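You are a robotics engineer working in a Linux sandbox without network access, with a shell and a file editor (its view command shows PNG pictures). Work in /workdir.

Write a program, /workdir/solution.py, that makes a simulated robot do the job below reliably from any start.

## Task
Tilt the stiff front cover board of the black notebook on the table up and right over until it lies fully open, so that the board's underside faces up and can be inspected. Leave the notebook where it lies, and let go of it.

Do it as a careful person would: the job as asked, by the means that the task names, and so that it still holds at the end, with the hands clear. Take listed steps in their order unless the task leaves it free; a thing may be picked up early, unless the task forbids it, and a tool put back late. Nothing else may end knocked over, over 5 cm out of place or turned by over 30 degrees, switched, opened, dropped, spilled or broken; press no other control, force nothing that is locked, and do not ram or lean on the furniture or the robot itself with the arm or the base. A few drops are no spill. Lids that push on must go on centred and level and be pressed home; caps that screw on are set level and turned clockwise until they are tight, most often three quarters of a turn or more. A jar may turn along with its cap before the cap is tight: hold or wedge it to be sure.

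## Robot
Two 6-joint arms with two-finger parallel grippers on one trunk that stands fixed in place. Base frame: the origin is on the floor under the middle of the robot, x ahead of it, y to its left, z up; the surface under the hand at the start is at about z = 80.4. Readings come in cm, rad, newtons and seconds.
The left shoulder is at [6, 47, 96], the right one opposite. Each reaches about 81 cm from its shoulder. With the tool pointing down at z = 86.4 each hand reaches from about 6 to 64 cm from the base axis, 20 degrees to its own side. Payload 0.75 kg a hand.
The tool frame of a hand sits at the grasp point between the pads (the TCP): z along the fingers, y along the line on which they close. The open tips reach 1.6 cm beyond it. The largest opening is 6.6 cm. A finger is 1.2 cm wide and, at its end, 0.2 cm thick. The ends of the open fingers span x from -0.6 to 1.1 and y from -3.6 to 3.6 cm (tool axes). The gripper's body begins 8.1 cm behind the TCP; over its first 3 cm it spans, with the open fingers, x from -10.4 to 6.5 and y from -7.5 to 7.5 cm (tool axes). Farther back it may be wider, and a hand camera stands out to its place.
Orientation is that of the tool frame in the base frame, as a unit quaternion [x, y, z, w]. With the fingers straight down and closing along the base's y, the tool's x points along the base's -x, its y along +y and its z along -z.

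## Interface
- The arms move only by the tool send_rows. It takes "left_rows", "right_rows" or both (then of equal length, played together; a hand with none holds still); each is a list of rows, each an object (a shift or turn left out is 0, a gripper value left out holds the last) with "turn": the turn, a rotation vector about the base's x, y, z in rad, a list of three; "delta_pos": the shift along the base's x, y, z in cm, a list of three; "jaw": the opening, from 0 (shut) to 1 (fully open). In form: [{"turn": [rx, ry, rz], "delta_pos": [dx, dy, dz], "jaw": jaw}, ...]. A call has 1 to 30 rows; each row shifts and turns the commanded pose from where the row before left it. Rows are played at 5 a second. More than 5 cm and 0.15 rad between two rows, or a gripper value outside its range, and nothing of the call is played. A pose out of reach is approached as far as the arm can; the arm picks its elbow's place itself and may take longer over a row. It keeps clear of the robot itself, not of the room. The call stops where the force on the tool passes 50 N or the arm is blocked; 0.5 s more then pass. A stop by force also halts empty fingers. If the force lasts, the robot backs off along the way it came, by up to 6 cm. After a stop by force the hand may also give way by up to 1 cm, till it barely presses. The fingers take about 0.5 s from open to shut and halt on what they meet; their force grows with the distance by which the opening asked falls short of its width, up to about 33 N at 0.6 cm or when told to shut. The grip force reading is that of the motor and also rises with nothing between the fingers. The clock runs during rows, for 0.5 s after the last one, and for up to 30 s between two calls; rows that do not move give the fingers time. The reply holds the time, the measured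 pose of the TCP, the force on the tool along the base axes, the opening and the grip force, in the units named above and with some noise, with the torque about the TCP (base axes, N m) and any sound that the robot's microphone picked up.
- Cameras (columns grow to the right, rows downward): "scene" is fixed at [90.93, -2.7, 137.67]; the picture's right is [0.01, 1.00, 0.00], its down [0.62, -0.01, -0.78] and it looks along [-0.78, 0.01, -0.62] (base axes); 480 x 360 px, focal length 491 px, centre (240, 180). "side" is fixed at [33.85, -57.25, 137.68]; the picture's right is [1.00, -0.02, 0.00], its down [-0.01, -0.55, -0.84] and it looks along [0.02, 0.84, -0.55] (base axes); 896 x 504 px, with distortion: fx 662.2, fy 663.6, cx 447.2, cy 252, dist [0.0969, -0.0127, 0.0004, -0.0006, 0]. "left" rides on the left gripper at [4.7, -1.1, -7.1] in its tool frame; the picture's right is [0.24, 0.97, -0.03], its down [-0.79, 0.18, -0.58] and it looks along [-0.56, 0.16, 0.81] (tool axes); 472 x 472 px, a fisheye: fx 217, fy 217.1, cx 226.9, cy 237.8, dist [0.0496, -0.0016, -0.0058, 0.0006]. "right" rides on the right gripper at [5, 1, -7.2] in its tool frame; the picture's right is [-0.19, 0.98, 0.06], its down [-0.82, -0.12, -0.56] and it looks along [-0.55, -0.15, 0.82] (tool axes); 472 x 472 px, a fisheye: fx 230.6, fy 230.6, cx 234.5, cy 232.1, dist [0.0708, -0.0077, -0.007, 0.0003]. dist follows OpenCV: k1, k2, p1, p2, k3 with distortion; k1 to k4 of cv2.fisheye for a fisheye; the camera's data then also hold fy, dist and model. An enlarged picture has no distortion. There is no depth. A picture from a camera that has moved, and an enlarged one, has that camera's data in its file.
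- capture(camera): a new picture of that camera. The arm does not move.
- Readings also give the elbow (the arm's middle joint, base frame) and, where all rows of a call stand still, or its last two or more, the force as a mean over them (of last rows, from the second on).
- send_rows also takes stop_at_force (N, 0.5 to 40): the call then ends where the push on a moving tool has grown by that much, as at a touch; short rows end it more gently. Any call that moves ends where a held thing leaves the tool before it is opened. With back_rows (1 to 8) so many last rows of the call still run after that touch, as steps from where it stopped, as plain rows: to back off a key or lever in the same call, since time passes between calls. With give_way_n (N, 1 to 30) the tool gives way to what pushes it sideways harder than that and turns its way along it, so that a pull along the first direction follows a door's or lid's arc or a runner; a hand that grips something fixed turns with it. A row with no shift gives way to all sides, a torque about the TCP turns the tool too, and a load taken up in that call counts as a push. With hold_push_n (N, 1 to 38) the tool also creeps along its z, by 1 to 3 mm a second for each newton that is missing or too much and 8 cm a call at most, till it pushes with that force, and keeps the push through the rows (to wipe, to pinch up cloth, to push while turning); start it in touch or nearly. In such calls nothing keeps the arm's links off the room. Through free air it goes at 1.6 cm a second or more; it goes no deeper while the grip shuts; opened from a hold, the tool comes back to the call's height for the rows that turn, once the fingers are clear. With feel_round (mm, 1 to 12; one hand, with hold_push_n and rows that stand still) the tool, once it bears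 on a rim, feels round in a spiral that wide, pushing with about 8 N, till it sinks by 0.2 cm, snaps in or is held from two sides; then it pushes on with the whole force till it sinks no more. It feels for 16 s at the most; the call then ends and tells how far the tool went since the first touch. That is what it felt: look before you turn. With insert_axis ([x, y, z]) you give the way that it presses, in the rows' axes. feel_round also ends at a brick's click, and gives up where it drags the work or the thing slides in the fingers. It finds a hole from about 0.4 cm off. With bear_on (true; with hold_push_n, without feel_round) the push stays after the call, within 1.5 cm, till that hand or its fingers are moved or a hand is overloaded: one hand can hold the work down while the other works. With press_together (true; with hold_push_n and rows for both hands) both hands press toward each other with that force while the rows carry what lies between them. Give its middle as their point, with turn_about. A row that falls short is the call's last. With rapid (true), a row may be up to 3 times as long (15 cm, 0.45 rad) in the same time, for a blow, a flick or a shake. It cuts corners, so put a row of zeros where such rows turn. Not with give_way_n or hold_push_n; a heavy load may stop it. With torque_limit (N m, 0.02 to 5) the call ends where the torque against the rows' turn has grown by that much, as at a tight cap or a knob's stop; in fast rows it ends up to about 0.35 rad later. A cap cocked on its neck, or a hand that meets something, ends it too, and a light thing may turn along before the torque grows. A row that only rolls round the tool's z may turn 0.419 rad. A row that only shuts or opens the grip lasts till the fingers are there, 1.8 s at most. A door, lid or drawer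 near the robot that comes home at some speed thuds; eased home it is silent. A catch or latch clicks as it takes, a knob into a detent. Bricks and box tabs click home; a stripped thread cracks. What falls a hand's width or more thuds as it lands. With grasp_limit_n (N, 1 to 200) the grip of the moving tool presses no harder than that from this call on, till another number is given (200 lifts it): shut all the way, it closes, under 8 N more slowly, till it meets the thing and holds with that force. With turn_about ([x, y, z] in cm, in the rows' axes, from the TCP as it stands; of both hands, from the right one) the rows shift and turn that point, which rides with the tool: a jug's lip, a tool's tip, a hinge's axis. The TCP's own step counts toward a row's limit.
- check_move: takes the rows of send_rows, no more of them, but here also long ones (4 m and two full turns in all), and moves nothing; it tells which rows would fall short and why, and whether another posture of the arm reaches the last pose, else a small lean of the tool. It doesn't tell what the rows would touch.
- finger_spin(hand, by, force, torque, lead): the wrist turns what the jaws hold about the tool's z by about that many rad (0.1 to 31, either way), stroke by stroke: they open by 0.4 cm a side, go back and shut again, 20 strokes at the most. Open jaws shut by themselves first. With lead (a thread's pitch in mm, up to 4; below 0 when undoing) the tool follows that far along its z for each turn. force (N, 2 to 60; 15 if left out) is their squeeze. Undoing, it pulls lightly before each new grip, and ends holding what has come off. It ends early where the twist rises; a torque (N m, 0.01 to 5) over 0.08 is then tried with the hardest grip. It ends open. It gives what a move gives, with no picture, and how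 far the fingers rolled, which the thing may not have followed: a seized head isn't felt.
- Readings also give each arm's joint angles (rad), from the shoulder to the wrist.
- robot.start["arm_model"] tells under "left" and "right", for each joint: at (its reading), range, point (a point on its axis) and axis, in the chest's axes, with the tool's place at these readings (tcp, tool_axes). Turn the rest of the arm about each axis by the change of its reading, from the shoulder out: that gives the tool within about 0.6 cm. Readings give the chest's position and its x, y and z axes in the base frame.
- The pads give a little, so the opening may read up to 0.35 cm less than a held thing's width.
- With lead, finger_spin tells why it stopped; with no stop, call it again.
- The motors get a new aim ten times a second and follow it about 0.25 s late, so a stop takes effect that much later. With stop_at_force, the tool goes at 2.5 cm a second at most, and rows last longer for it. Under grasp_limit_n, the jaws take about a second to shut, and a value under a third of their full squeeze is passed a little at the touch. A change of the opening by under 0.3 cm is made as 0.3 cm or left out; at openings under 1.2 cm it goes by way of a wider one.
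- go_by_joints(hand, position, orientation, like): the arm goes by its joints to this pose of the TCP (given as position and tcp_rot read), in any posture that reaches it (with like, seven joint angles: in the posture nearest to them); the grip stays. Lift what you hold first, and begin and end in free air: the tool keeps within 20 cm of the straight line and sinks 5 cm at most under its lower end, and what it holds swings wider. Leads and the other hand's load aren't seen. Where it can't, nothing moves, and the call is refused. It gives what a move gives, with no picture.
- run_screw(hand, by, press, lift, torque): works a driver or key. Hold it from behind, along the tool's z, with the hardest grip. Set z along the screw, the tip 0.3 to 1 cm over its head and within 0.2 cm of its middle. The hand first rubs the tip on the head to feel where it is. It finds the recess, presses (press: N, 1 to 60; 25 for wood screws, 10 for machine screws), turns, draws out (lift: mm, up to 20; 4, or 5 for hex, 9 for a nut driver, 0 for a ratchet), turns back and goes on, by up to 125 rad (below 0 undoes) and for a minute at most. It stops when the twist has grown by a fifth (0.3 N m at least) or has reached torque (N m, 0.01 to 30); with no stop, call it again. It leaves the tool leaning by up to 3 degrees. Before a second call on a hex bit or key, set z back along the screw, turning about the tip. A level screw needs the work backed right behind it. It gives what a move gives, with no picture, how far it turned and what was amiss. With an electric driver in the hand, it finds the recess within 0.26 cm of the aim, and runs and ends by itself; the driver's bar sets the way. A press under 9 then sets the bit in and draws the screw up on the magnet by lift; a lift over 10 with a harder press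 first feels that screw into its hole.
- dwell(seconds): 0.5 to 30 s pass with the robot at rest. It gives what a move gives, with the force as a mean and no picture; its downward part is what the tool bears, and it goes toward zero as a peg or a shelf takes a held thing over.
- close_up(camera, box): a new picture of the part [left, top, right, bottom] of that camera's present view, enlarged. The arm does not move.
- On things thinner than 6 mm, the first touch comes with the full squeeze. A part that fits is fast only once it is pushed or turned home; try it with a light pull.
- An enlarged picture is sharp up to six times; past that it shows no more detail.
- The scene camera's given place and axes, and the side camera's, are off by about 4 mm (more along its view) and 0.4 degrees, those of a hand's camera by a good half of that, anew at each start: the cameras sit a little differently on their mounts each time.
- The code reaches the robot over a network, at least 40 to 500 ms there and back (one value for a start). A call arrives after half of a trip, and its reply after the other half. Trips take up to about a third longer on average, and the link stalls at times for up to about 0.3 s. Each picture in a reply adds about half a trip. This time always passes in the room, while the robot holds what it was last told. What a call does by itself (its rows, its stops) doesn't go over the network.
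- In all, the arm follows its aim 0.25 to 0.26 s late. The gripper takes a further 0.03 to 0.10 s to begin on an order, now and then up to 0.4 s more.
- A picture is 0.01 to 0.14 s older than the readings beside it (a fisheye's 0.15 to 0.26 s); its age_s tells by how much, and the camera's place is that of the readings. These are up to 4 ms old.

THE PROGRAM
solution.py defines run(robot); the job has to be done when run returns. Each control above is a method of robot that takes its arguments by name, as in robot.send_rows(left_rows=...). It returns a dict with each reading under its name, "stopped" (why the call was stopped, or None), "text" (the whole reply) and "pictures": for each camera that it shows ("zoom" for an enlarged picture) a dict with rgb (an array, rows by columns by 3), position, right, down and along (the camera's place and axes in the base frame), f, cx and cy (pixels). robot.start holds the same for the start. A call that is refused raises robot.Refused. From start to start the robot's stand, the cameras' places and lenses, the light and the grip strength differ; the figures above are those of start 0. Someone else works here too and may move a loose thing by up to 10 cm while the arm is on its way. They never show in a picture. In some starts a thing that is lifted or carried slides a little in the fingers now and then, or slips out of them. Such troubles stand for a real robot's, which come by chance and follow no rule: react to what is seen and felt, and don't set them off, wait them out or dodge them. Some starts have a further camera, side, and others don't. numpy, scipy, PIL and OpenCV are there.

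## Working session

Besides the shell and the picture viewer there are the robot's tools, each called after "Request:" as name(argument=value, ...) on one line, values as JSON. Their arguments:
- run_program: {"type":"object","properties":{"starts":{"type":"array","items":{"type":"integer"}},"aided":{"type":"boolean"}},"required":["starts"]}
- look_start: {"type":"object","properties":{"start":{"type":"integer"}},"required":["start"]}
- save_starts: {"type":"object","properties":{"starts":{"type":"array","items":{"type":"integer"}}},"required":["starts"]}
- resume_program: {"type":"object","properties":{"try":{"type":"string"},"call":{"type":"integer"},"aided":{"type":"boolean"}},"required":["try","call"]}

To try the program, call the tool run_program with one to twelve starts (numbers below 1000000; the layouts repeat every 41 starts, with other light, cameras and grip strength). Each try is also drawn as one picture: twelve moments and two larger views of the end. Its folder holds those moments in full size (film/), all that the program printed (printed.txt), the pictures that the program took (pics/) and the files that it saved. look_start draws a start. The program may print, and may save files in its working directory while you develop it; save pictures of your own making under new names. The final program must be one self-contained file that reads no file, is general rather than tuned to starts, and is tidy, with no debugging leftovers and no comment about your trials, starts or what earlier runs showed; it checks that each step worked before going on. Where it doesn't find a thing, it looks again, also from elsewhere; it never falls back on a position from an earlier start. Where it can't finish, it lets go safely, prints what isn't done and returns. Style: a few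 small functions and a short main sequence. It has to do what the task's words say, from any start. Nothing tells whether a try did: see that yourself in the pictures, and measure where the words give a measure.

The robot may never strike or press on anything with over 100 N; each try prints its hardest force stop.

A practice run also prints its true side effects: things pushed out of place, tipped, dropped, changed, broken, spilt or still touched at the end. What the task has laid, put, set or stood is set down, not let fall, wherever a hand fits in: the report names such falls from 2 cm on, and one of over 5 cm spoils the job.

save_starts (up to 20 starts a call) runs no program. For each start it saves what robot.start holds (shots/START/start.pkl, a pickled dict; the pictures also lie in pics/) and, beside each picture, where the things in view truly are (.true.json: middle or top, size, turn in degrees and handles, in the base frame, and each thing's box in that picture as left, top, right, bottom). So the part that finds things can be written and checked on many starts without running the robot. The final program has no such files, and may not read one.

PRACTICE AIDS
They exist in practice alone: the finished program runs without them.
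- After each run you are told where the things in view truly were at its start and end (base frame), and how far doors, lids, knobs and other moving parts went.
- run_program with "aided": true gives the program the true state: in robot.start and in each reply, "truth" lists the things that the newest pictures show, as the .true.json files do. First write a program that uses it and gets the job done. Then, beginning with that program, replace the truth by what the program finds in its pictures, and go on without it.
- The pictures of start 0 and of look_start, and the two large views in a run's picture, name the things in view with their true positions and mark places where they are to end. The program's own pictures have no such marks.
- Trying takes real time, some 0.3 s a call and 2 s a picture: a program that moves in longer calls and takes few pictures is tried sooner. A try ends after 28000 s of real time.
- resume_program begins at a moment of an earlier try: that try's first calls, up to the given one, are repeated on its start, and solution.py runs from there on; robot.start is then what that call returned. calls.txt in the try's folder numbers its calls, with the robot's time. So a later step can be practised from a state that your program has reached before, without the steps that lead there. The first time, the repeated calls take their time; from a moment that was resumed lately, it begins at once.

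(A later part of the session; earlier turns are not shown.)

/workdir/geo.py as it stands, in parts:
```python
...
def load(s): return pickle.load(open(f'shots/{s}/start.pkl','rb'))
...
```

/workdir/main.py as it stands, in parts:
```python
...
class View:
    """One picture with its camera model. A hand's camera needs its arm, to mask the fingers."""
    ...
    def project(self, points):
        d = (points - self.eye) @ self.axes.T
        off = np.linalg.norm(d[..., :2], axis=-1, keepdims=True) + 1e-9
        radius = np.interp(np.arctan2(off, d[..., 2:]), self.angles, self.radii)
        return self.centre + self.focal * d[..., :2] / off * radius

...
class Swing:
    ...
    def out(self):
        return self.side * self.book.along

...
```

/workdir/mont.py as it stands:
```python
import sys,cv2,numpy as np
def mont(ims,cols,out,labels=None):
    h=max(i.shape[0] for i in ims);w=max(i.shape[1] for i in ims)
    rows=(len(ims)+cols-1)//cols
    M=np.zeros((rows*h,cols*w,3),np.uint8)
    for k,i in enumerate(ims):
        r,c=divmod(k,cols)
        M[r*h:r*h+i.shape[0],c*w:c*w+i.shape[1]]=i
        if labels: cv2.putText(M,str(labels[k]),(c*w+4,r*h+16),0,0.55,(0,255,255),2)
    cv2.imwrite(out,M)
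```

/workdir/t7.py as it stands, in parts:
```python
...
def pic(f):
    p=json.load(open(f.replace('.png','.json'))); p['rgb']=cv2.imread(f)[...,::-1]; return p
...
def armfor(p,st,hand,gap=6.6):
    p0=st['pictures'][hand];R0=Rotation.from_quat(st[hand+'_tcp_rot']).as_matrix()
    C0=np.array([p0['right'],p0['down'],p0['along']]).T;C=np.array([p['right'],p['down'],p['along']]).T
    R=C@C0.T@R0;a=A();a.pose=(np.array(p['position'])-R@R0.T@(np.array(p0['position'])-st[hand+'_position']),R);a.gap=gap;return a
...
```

View /workdir/my/z.png

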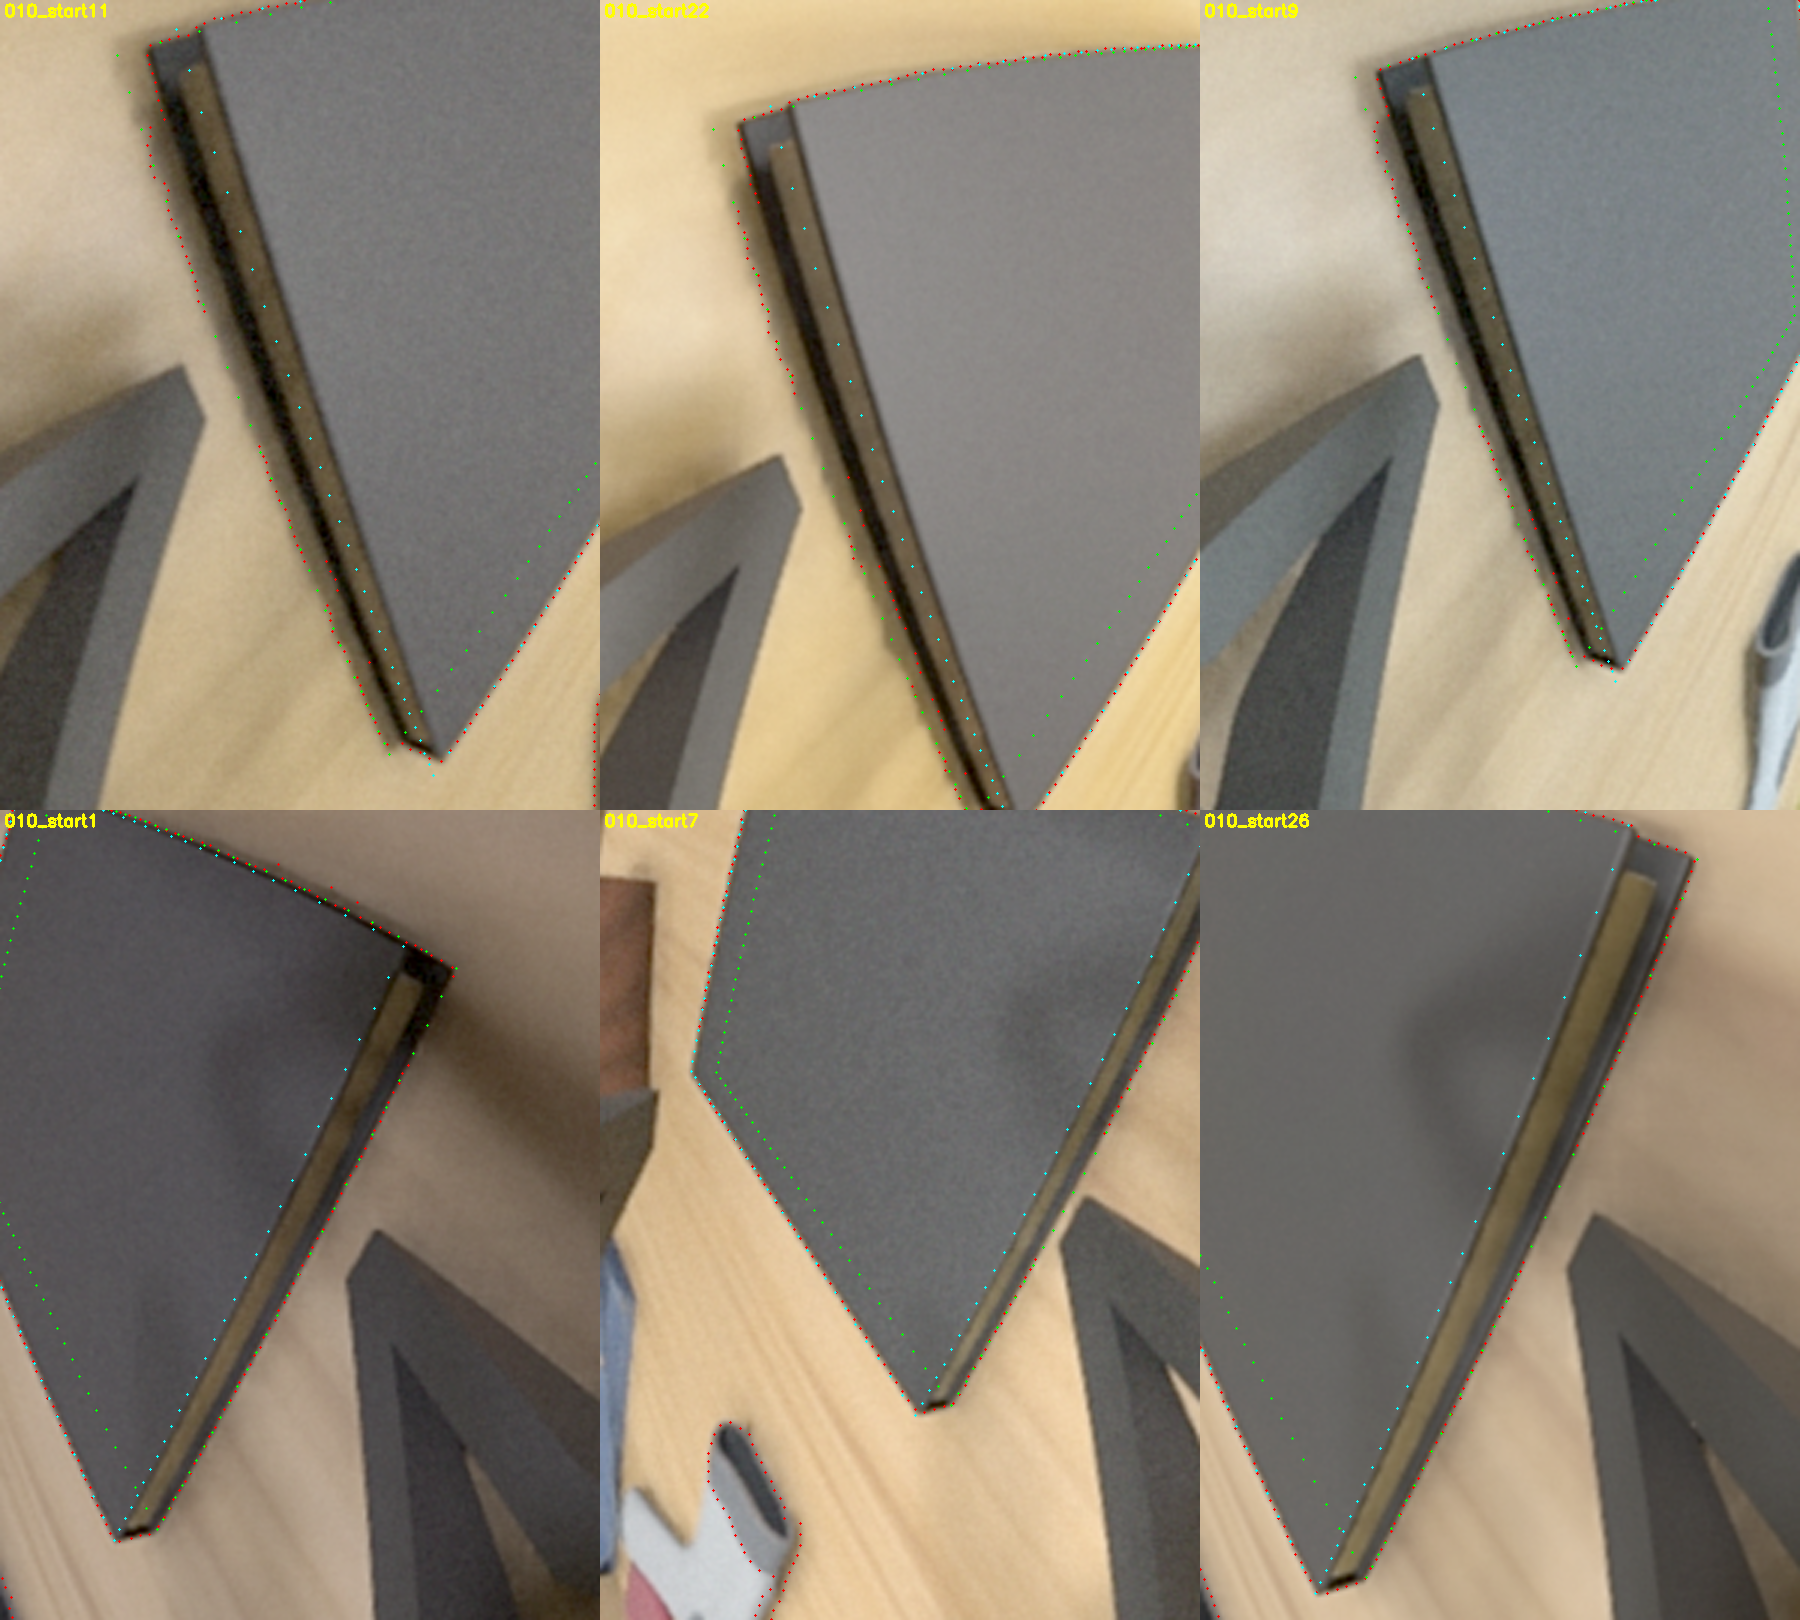

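```bash
cd /workdir && cat > mv.py <<'EOF'
import sys,re,glob
for d in sorted(glob.glob('runs/'+sys.argv[1]+'*')):
    print('==',d);last=None;out=[]
    for l in open(d+'/log.txt'):
        if l.startswith(('plan','TEXT','tip','SETBACK')): print(l.strip()[:250])
        m=re.search(r'\| (\S+) \[(.*?)\] (\S+)',l)
        if m:
            p=eval(m[2])
            if last is None: p0=last=p
            if abs(p[0]-last[0])+abs(p[1]-last[1])>0.15:
                w=l.split();out.append(f"{w[2] if w[1]=='step' else w[1]}({m[1]}):{p[0]-p0[0]:.1f},{p[1]-p0[1]:.1f}");last=p
    print(' '.join(out))
EOF
python3 mv.py 010; cut -c1-150 runs/010_start2/log.txt | grep -v check | tail -62
```

```text
== runs/010_start1
plan left 1 (0.7, 0.6) (0, 25)
tip [ 0.18 -0.16  0.5 ]
deg4(1.7):0.1,-0.2 deg7(4.0):0.1,-0.4 deg15(10.8):0.3,-0.7 deg26(21.5):0.4,-1.0 deg32(27.6):0.5,-1.2 deg40(34.0):0.6,-1.3 deg56(49.5):0.7,-1.4 deg144(149.9):0.5,-1.8 deg152(158.8):0.6,-1.9
== runs/010_start11
plan right -1 (0.7, 0.6) (0, 25)
tip [-0.12 -0.13 -0.12]

== runs/010_start2
plan left 1 (0.8, 0.35) (35, 55)
tip [ 0.09 -0.09  0.05]
deg2(1.2):0.0,-0.2 deg112(125.8):-0.1,-0.9 deg120(147.8):-0.5,-1.9
== runs/010_start22
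plan right -1 (0.7, 0.6) (0, 25)
tip [ 0.01  0.02 -0.31]

== runs/010_start26
plan left 1 (0.7, 0.6) (0, 25)
tip [ 0.12 -0.12 -0.25]
deg40(38.9):0.1,-0.5 deg48(46.0):0.2,-0.7 deg56(54.0):0.3,-0.9 deg144(146.4):0.3,-1.2 deg160(162.9):0.4,-1.3 shift(176.6):0.5,-1.4
== runs/010_start32
plan left 1 (0.7, 0.6) (0, 25)
tip [ 0.   -0.   -0.31]
deg4(3.4):0.1,-0.1 deg40(36.5):0.1,-0.3 deg48(44.1):0.3,-0.8 deg56(50.2):0.4,-1.1 deg152(156.7):0.4,-1.3 shift(174.4):0.5,-1.4
== runs/010_start7
plan left 1 (0.55, 0.6) (0, 25)
tip [ 0.12 -0.14  0.4 ]
deg7(5.5):0.0,-0.2 deg40(39.2):0.1,-0.4 deg48(45.6):0.3,-1.0 deg112(112.1):0.4,-1.1 deg144(147.9):0.5,-1.2 shift(175.5):0.6,-1.3
== runs/010_start9
plan right -1 (0.7, 0.6) (0, 25)
tip [0.07 0.06 0.05]
TEXT stopped in row 4 (right hand): the force on the tool passed its limit at 50 N (the readings are from after the stop); the commanded pose is now the measured one ["right joints allow a turn about the tool's z of: [0.873, -5.236]", 'stops so far: 
deg20(18.7):0.0,0.2 deg136(137.2):0.1,0.4 deg144(142.4):0.2,0.5 deg152(145.1):0.4,0.7 deg160(147.4):0.5,0.9
aim [40.643, 67.509, 77.159, 0.012, 15.87, 1.378] [1.48, 1.16, -2.29]
18.4 step bes2.5,4.0 err [ 0.09 -0.14  0.22] gap 6.6 F [ -5.  -15.1   5.5] | -0.0 [48.3, 67.5, 77.6] -179.0
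aim [40.702, 67.694, 77.133, 0.013, 15.87, 1.377] [1.76, 1.02, -2.51]
21.1 step bes2,1.2 err [-0.02  0.07 -0.1 ] gap 6.6 F [ -5.9 -14.3   5.9] | -0.0 [48.3, 67.5, 77.6] -179.0
22.2 shift [36.2  80.83 81.61] gap 6.6 F [ -7.  -14.9   6.5] | -0.0 [48.3, 67.5, 77.6] -179.0
23.3 shift [36.21 80.84 81.28] gap 6.6 F [ -6.5 -14.3   6.4] | -0.0 [48.3, 67.5, 77.6] -179.0
24.4 shift [36.22 80.85 81.04] gap 6.6 F [ -7.2 -13.1   7.1] | -0.0 [48.3, 67.5, 77.6] -179.0
25.6 shift [36.22 80.87 80.99] gap 6.53 F [ -9.4 -16.5  10.3] | -0.0 [48.3, 67.5, 77.6] -179.0
26.7 shift [36.21 80.89 80.98] gap 6.49 F [ -9.2 -15.5  14.9] | -0.0 [48.3, 67.5, 77.6] -179.0
aim [40.831, 67.734, 77.169, 0.013, 15.87, 1.376] [1.85, 0.8, -2.55]
tip [ 0.09 -0.09  0.05]
28.9 step bes1.2,0.7 err [-0.23  0.64 -0.46] gap 6.58 F [ 4.8 22.1 -2.4] | -0.0 [48.3, 67.5, 77.6] -179.0
30.2 step bes1.2,0.7 err [-0.17  0.11 -0.5 ] gap 6.58 F [ 4.1 20.8 -3. ] | -0.0 [48.3, 67.5, 77.6] -179.0
31.4 step bes1.2,0.7 err [-0.06 -0.13 -0.5 ] gap 6.58 F [ 2.7 17.8 -6.3] | -0.0 [48.3, 67.5, 77.6] -179.0
32.5 step bes1.2,0.7 err [ 0.05 -0.25 -0.46] gap 6.6 F [ 4.6  9.3 -5.7] | -0.0 [48.3, 67.5, 77.6] -179.0
33.6 step bes1.2,0.7 err [ 0.03 -0.34 -0.51] gap 6.6 F [  5.2  10.4 -10.8] | -0.0 [48.3, 67.5, 77.6] -179.0
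34.9 step bes1.2,0.7 err [ 0.03 -0.01  0.15] gap 6.6 F [ 7.2 18.6 -9.9] | -0.0 [48.3, 67.5, 77.6] -179.0
36.6 step bes1.2,0.7 err [-0.15  0.31 -0.22] gap 6.6 F [ -5.9 -16.4   6. ] | -0.0 [48.3, 67.5, 77.6] -179.0
38.3 step bes1.2,0.7 err [ 0.09 -0.17  0.15] gap 6.6 F [  6.9  16.9 -10.8] | -0.0 [48.3, 67.5, 77.6] -179.0
39.3 step bes1.2,0.7 err [-0.03 -0.12  0.14] gap 6.6 F [ 6.9 15.9 -9.1] | -0.0 [48.3, 67.5, 77.6] -179.0
aim [40.833, 67.751, 77.105, 0.014, 15.87, 1.376] [1.89, 0.87, -2.57]
41.3 step bes0.5,0.7 err [0.18 0.01 0.03] gap 6.6 F [ 5.7 17.8 -9.5] | -0.0 [48.3, 67.5, 77.6] -179.0
42.4 step bes0.5,0.7 err [-0.05 -0.1   0.1 ] gap 6.6 F [ 5.3 11.2 -9.4] | -0.0 [48.3, 67.5, 77.6] -179.0
43.5 step bes0.05,0.7 err [ 0.01  0.01 -0.11] gap 6.6 F [ 6.8 18.1 -9.5] | -0.0 [48.3, 67.5, 77.6] -179.0
44.6 step bes-0.35,0.7 err [0.1  0.13 0.04] gap 6.6 F [ 5.9 18.4 -9. ] | -0.0 [48.3, 67.4, 77.6] -179.0
45.7 step deg0 err [-0.06  0.04  0.09] gap 6.6 F [  4.9  17.4 -10.2] | -0.0 [48.3, 67.4, 77.6] -179.0
46.9 step deg2 err [-0.05 -0.01 -0.06] gap 6.6 F [-0.4 -0.2 -8.3] | 1.2 [48.3, 67.3, 77.6] -179.0
48.2 step deg4 err [ 0.08 -0.04  0.07] gap 6.6 F [-0.9  1.2 -8.6] | 3.8 [48.3, 67.3, 77.6] -179.0
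49.7 step deg7 err [ 0.01 -0.16 -0.03] gap 6.6 F [ -5.  -15.3   4. ] | 6.6 [48.3, 67.3, 77.6] -179.0
51.0 step deg10 err [-0.06 -0.08 -0.06] gap 6.6 F [ -5.1 -15.1   5.2] | 9.1 [48.3, 67.3, 77.6] -179.0
52.9 step deg15 err [-0.09 -0.05 -0.12] gap 6.6 F [ -5.7 -15.9   6. ] | 13.8 [48.3, 67.3, 77.6] -179.0
54.8 step deg20 err [ 0.11 -0.24  0.  ] gap 6.6 F [ 3.9 13.3 -9.1] | 19.5 [48.3, 67.3, 77.6] -179.0
56.3 step deg26 err [ 0.06 -0.08  0.06] gap 6.6 F [ 6.1 17.1 -9.1] | 25.6 [48.3, 67.3, 77.6] -179.0
57.6 step deg32 err [-0.03 -0.02  0.09] gap 6.01 F [ 6.  17.5 -8.6] | 31.8 [48.3, 67.3, 77.6] -179.0
59.1 step deg40 err [ 0.07 -0.    0.06] gap 5.32 F [ 6.4 17.4 -8.2] | 40.9 [48.3, 67.3, 77.6] -179.0
60.4 step deg48 err [-0.04 -0.14 -0.08] gap 4.55 F [ 6.1 14.4 -7.4] | 49.2 [48.3, 67.3, 77.6] -179.0
62.7 step deg56 err [0.04 0.14 0.22] gap 3.85 F [-0.6  1.4 -7.1] | 60.5 [48.3, 67.3, 77.6] -179.0
64.8 step deg64 err [ 0.01 -0.01 -0.05] gap 3.26 F [ -8.6 -13.3   4. ] | 69.4 [48.3, 67.3, 77.6] -179.0
66.3 step deg72 err [ 0.02 -0.06 -0.17] gap 2.55 F [ -9.5 -12.7   4.1] | 80.5 [48.3, 67.3, 77.6] -179.0
67.8 step deg80 err [ 0.15  0.02 -0.02] gap 2.55 F [-10.5 -13.    4.9] | 90.7 [48.3, 67.3, 77.6] -179.0
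69.5 step deg88 err [-0.11  0.22  0.03] gap 2.57 F [0.1 1.6 4.3] | 97.2 [48.3, 67.3, 77.6] -179.0
71.0 step deg96 err [-0.14  0.43  0.46] gap 2.68 F [-1.   5.8  7.8] | 104.5 [48.3, 67.3, 77.6] -179.0
72.8 step deg104 err [-0.09  0.69  0.48] gap 2.77 F [ 0.   8.1 11.4] | 113.6 [48.3, 67.2, 77.6] -179.0
74.3 step deg112 err [0.15 0.36 0.22] gap 3.41 F [ 3.9 10.3  9.4] | 125.8 [48.2, 66.6, 77.6] -180.0
76.3 step deg120 err [ 0.05 -0.58 -0.45] gap 4.03 F [-1.1  1.3  6.5] | 147.8 [47.8, 65.6, 77.6] 179.0
78.3 step deg128 err [ 0.33 -0.18  0.19] gap 4.33 F [-1.2 -1.6 -6.6] | 179.9 [47.8, 65.5, 77.6] 179.0
81.0 step deg136 err [ 0.02 -0.27 -0.53] gap 4.93 F [-0.3  0.5  4.7] | 179.9 [47.8, 65.5, 77.6] 179.0
83.2 step deg144 err [ 0.08  0.01 -0.1 ] gap 5.52 F [ 0.4  0.3 -8.1] | 179.9 [47.8, 65.5, 77.6] 179.0
85.6 step deg152 err [ 0.24  0.04 -0.22] gap 6.14 F [-12.1 -11.1   5.4] | 179.9 [47.8, 65.5, 77.6] 179.0
87.4 step deg160 err [ 0.04 -0.15 -0.  ] gap 6.6 F [-2.  -0.2  5.4] | 179.9 [47.8, 65.5, 77.6] 179.0
88.7 step deg166 err [-0.29  0.   -0.15] gap 6.53 F [-16.9 -14.5   9.1] | 179.9 [47.8, 65.5, 77.6] 179.0
89.8 shift [54.38 75.22 80.09] gap 6.49 F [-18.4 -14.7  13.3] | 179.9 [47.8, 65.5, 77.6] 179.0
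90.9 shift [54.38 75.24 80.06] gap 6.47 F [-18.4 -14.3  14.4] | 179.9 [47.8, 65.5, 77.6] 179.0
92.8 step deg166 err [-0.15 -0.11 -0.21] gap 6.6 F [ 8.6  8.3 -9.2] | 179.9 [47.8, 65.5, 77.6] 179.0
93.9 step deg166 err [ 0.   -0.13 -0.02] gap 6.6 F [ 7.4  6.6 -6.8] | 179.9 [47.8, 65.5, 77.6] 179.0
96.4 step deg166 err [-0.09 -0.36 -0.19] gap 6.6 F [-10.6 -12.3   6.4] | 179.9 [47.8, 65.5, 77.6] 179.0
97.9 step deg166 err [ 0.02 -0.37 -0.2 ] gap 6.58 F [-11.4 -15.5   5.5] | 179.9 [47.8, 65.5, 77.6] 179.0
99.5 step deg166 err [-0.12 -0.34 -0.18] gap 6.56 F [-12.  -14.4   6.6] | 179.9 [47.8, 65.5, 77.6] 179.0
101.2 step deg166 err [ 0.03 -0.02 -0.18] gap 6.56 F [-14.  -16.7   6.2] | 179.9 [47.8, 65.5, 77.6] 179.0
102.9 step deg166 err [-0.03  0.1  -0.1 ] gap 6.6 F [-12.5 -15.9   6.3] | 179.9 [47.8, 65.5, 77.6] 179.0
104.6 step deg166 err [-0.29 -0.1  -0.4 ] gap 6.6 F [10.3 11.7 -7.5] | 179.9 [47.8, 65.5, 77.6] 179.0
112.8 travel left [ 31.99  29.99 109.  ] err [ 0.5  -0.06 -0.57] [ 0.57 -0.13  1.64  0.    1.65  0.58] | 179.9 [47.8, 65.5, 77.6] None
```

View /workdir/runs/010_start2/film.png

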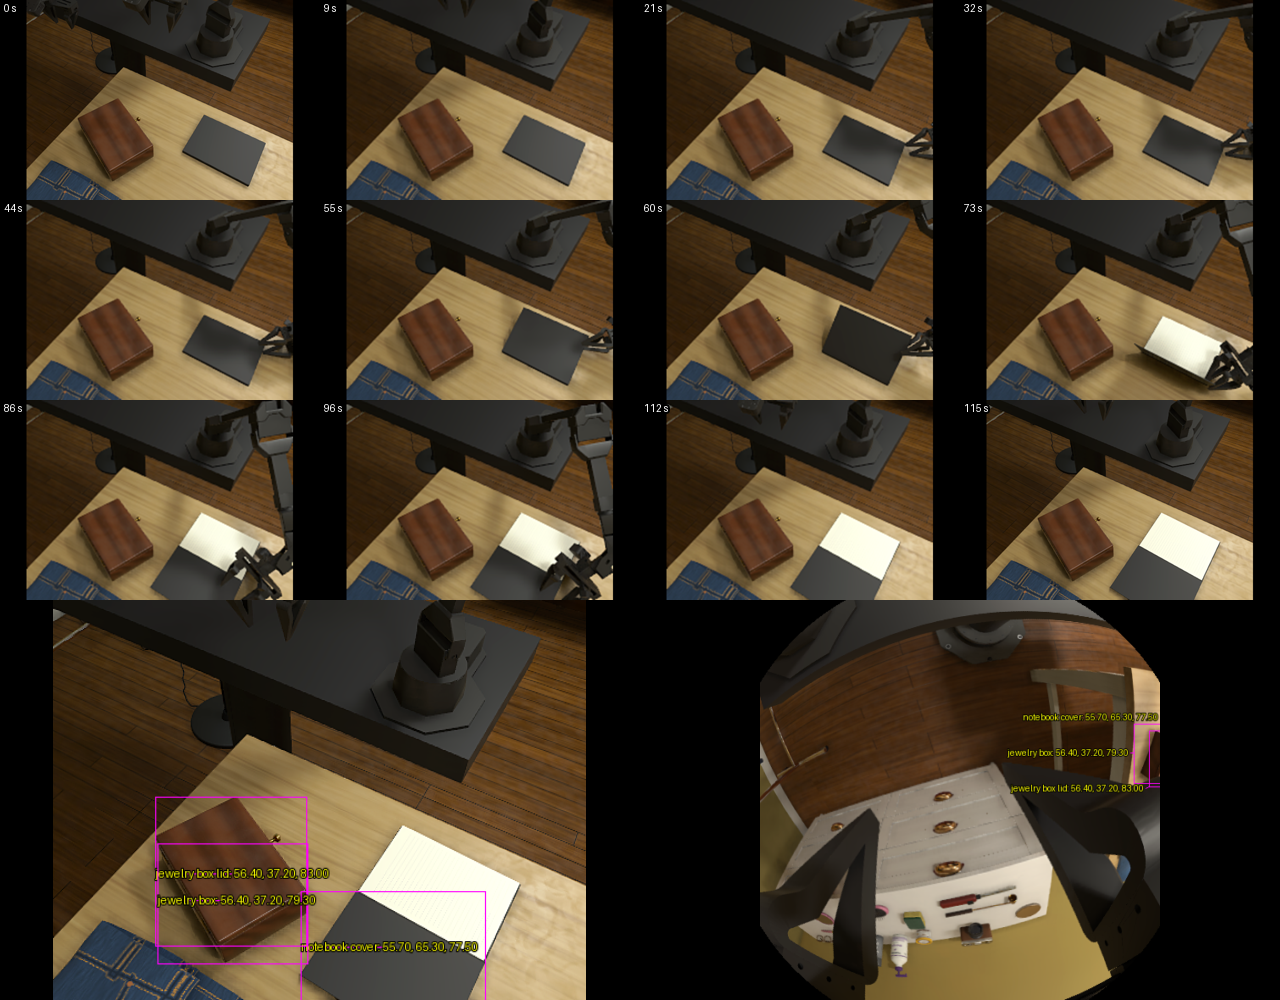

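```bash
cd /workdir && cat > t8.py <<'EOF'
from t7 import *
p=pic('runs/009_start0/pics/087_side.png');v=View(p)
q=pic('runs/009_start0/pics/085_right.png');a=armfor(q,load(0),'right')
i=cv2.imread('runs/009_start0/pics/087_side.png');i=np.uint8(255*(i/255.)**0.5);S=2.5;x0,y0=200,40
i=cv2.resize(i[y0:y0+460,x0:x0+420],None,fx=S,fy=S,interpolation=cv2.INTER_CUBIC)
for x in range(-14,10,2):
  for z in range(-20,3,2):
    u=v.project(a.pose[0]+a.pose[1]@[x,0,z]);u=tuple(np.int32((u+.5-[x0,y0])*S));cv2.circle(i,u,2,(0,255,255),-1)
    if x in(-14,8) or z in(2,-20): cv2.putText(i,f'{x},{z}',u,0,.4,(0,255,0),1)
cv2.imwrite('my/z.png',i)
EOF
python3 t8.py
```

```text
(no output)
```

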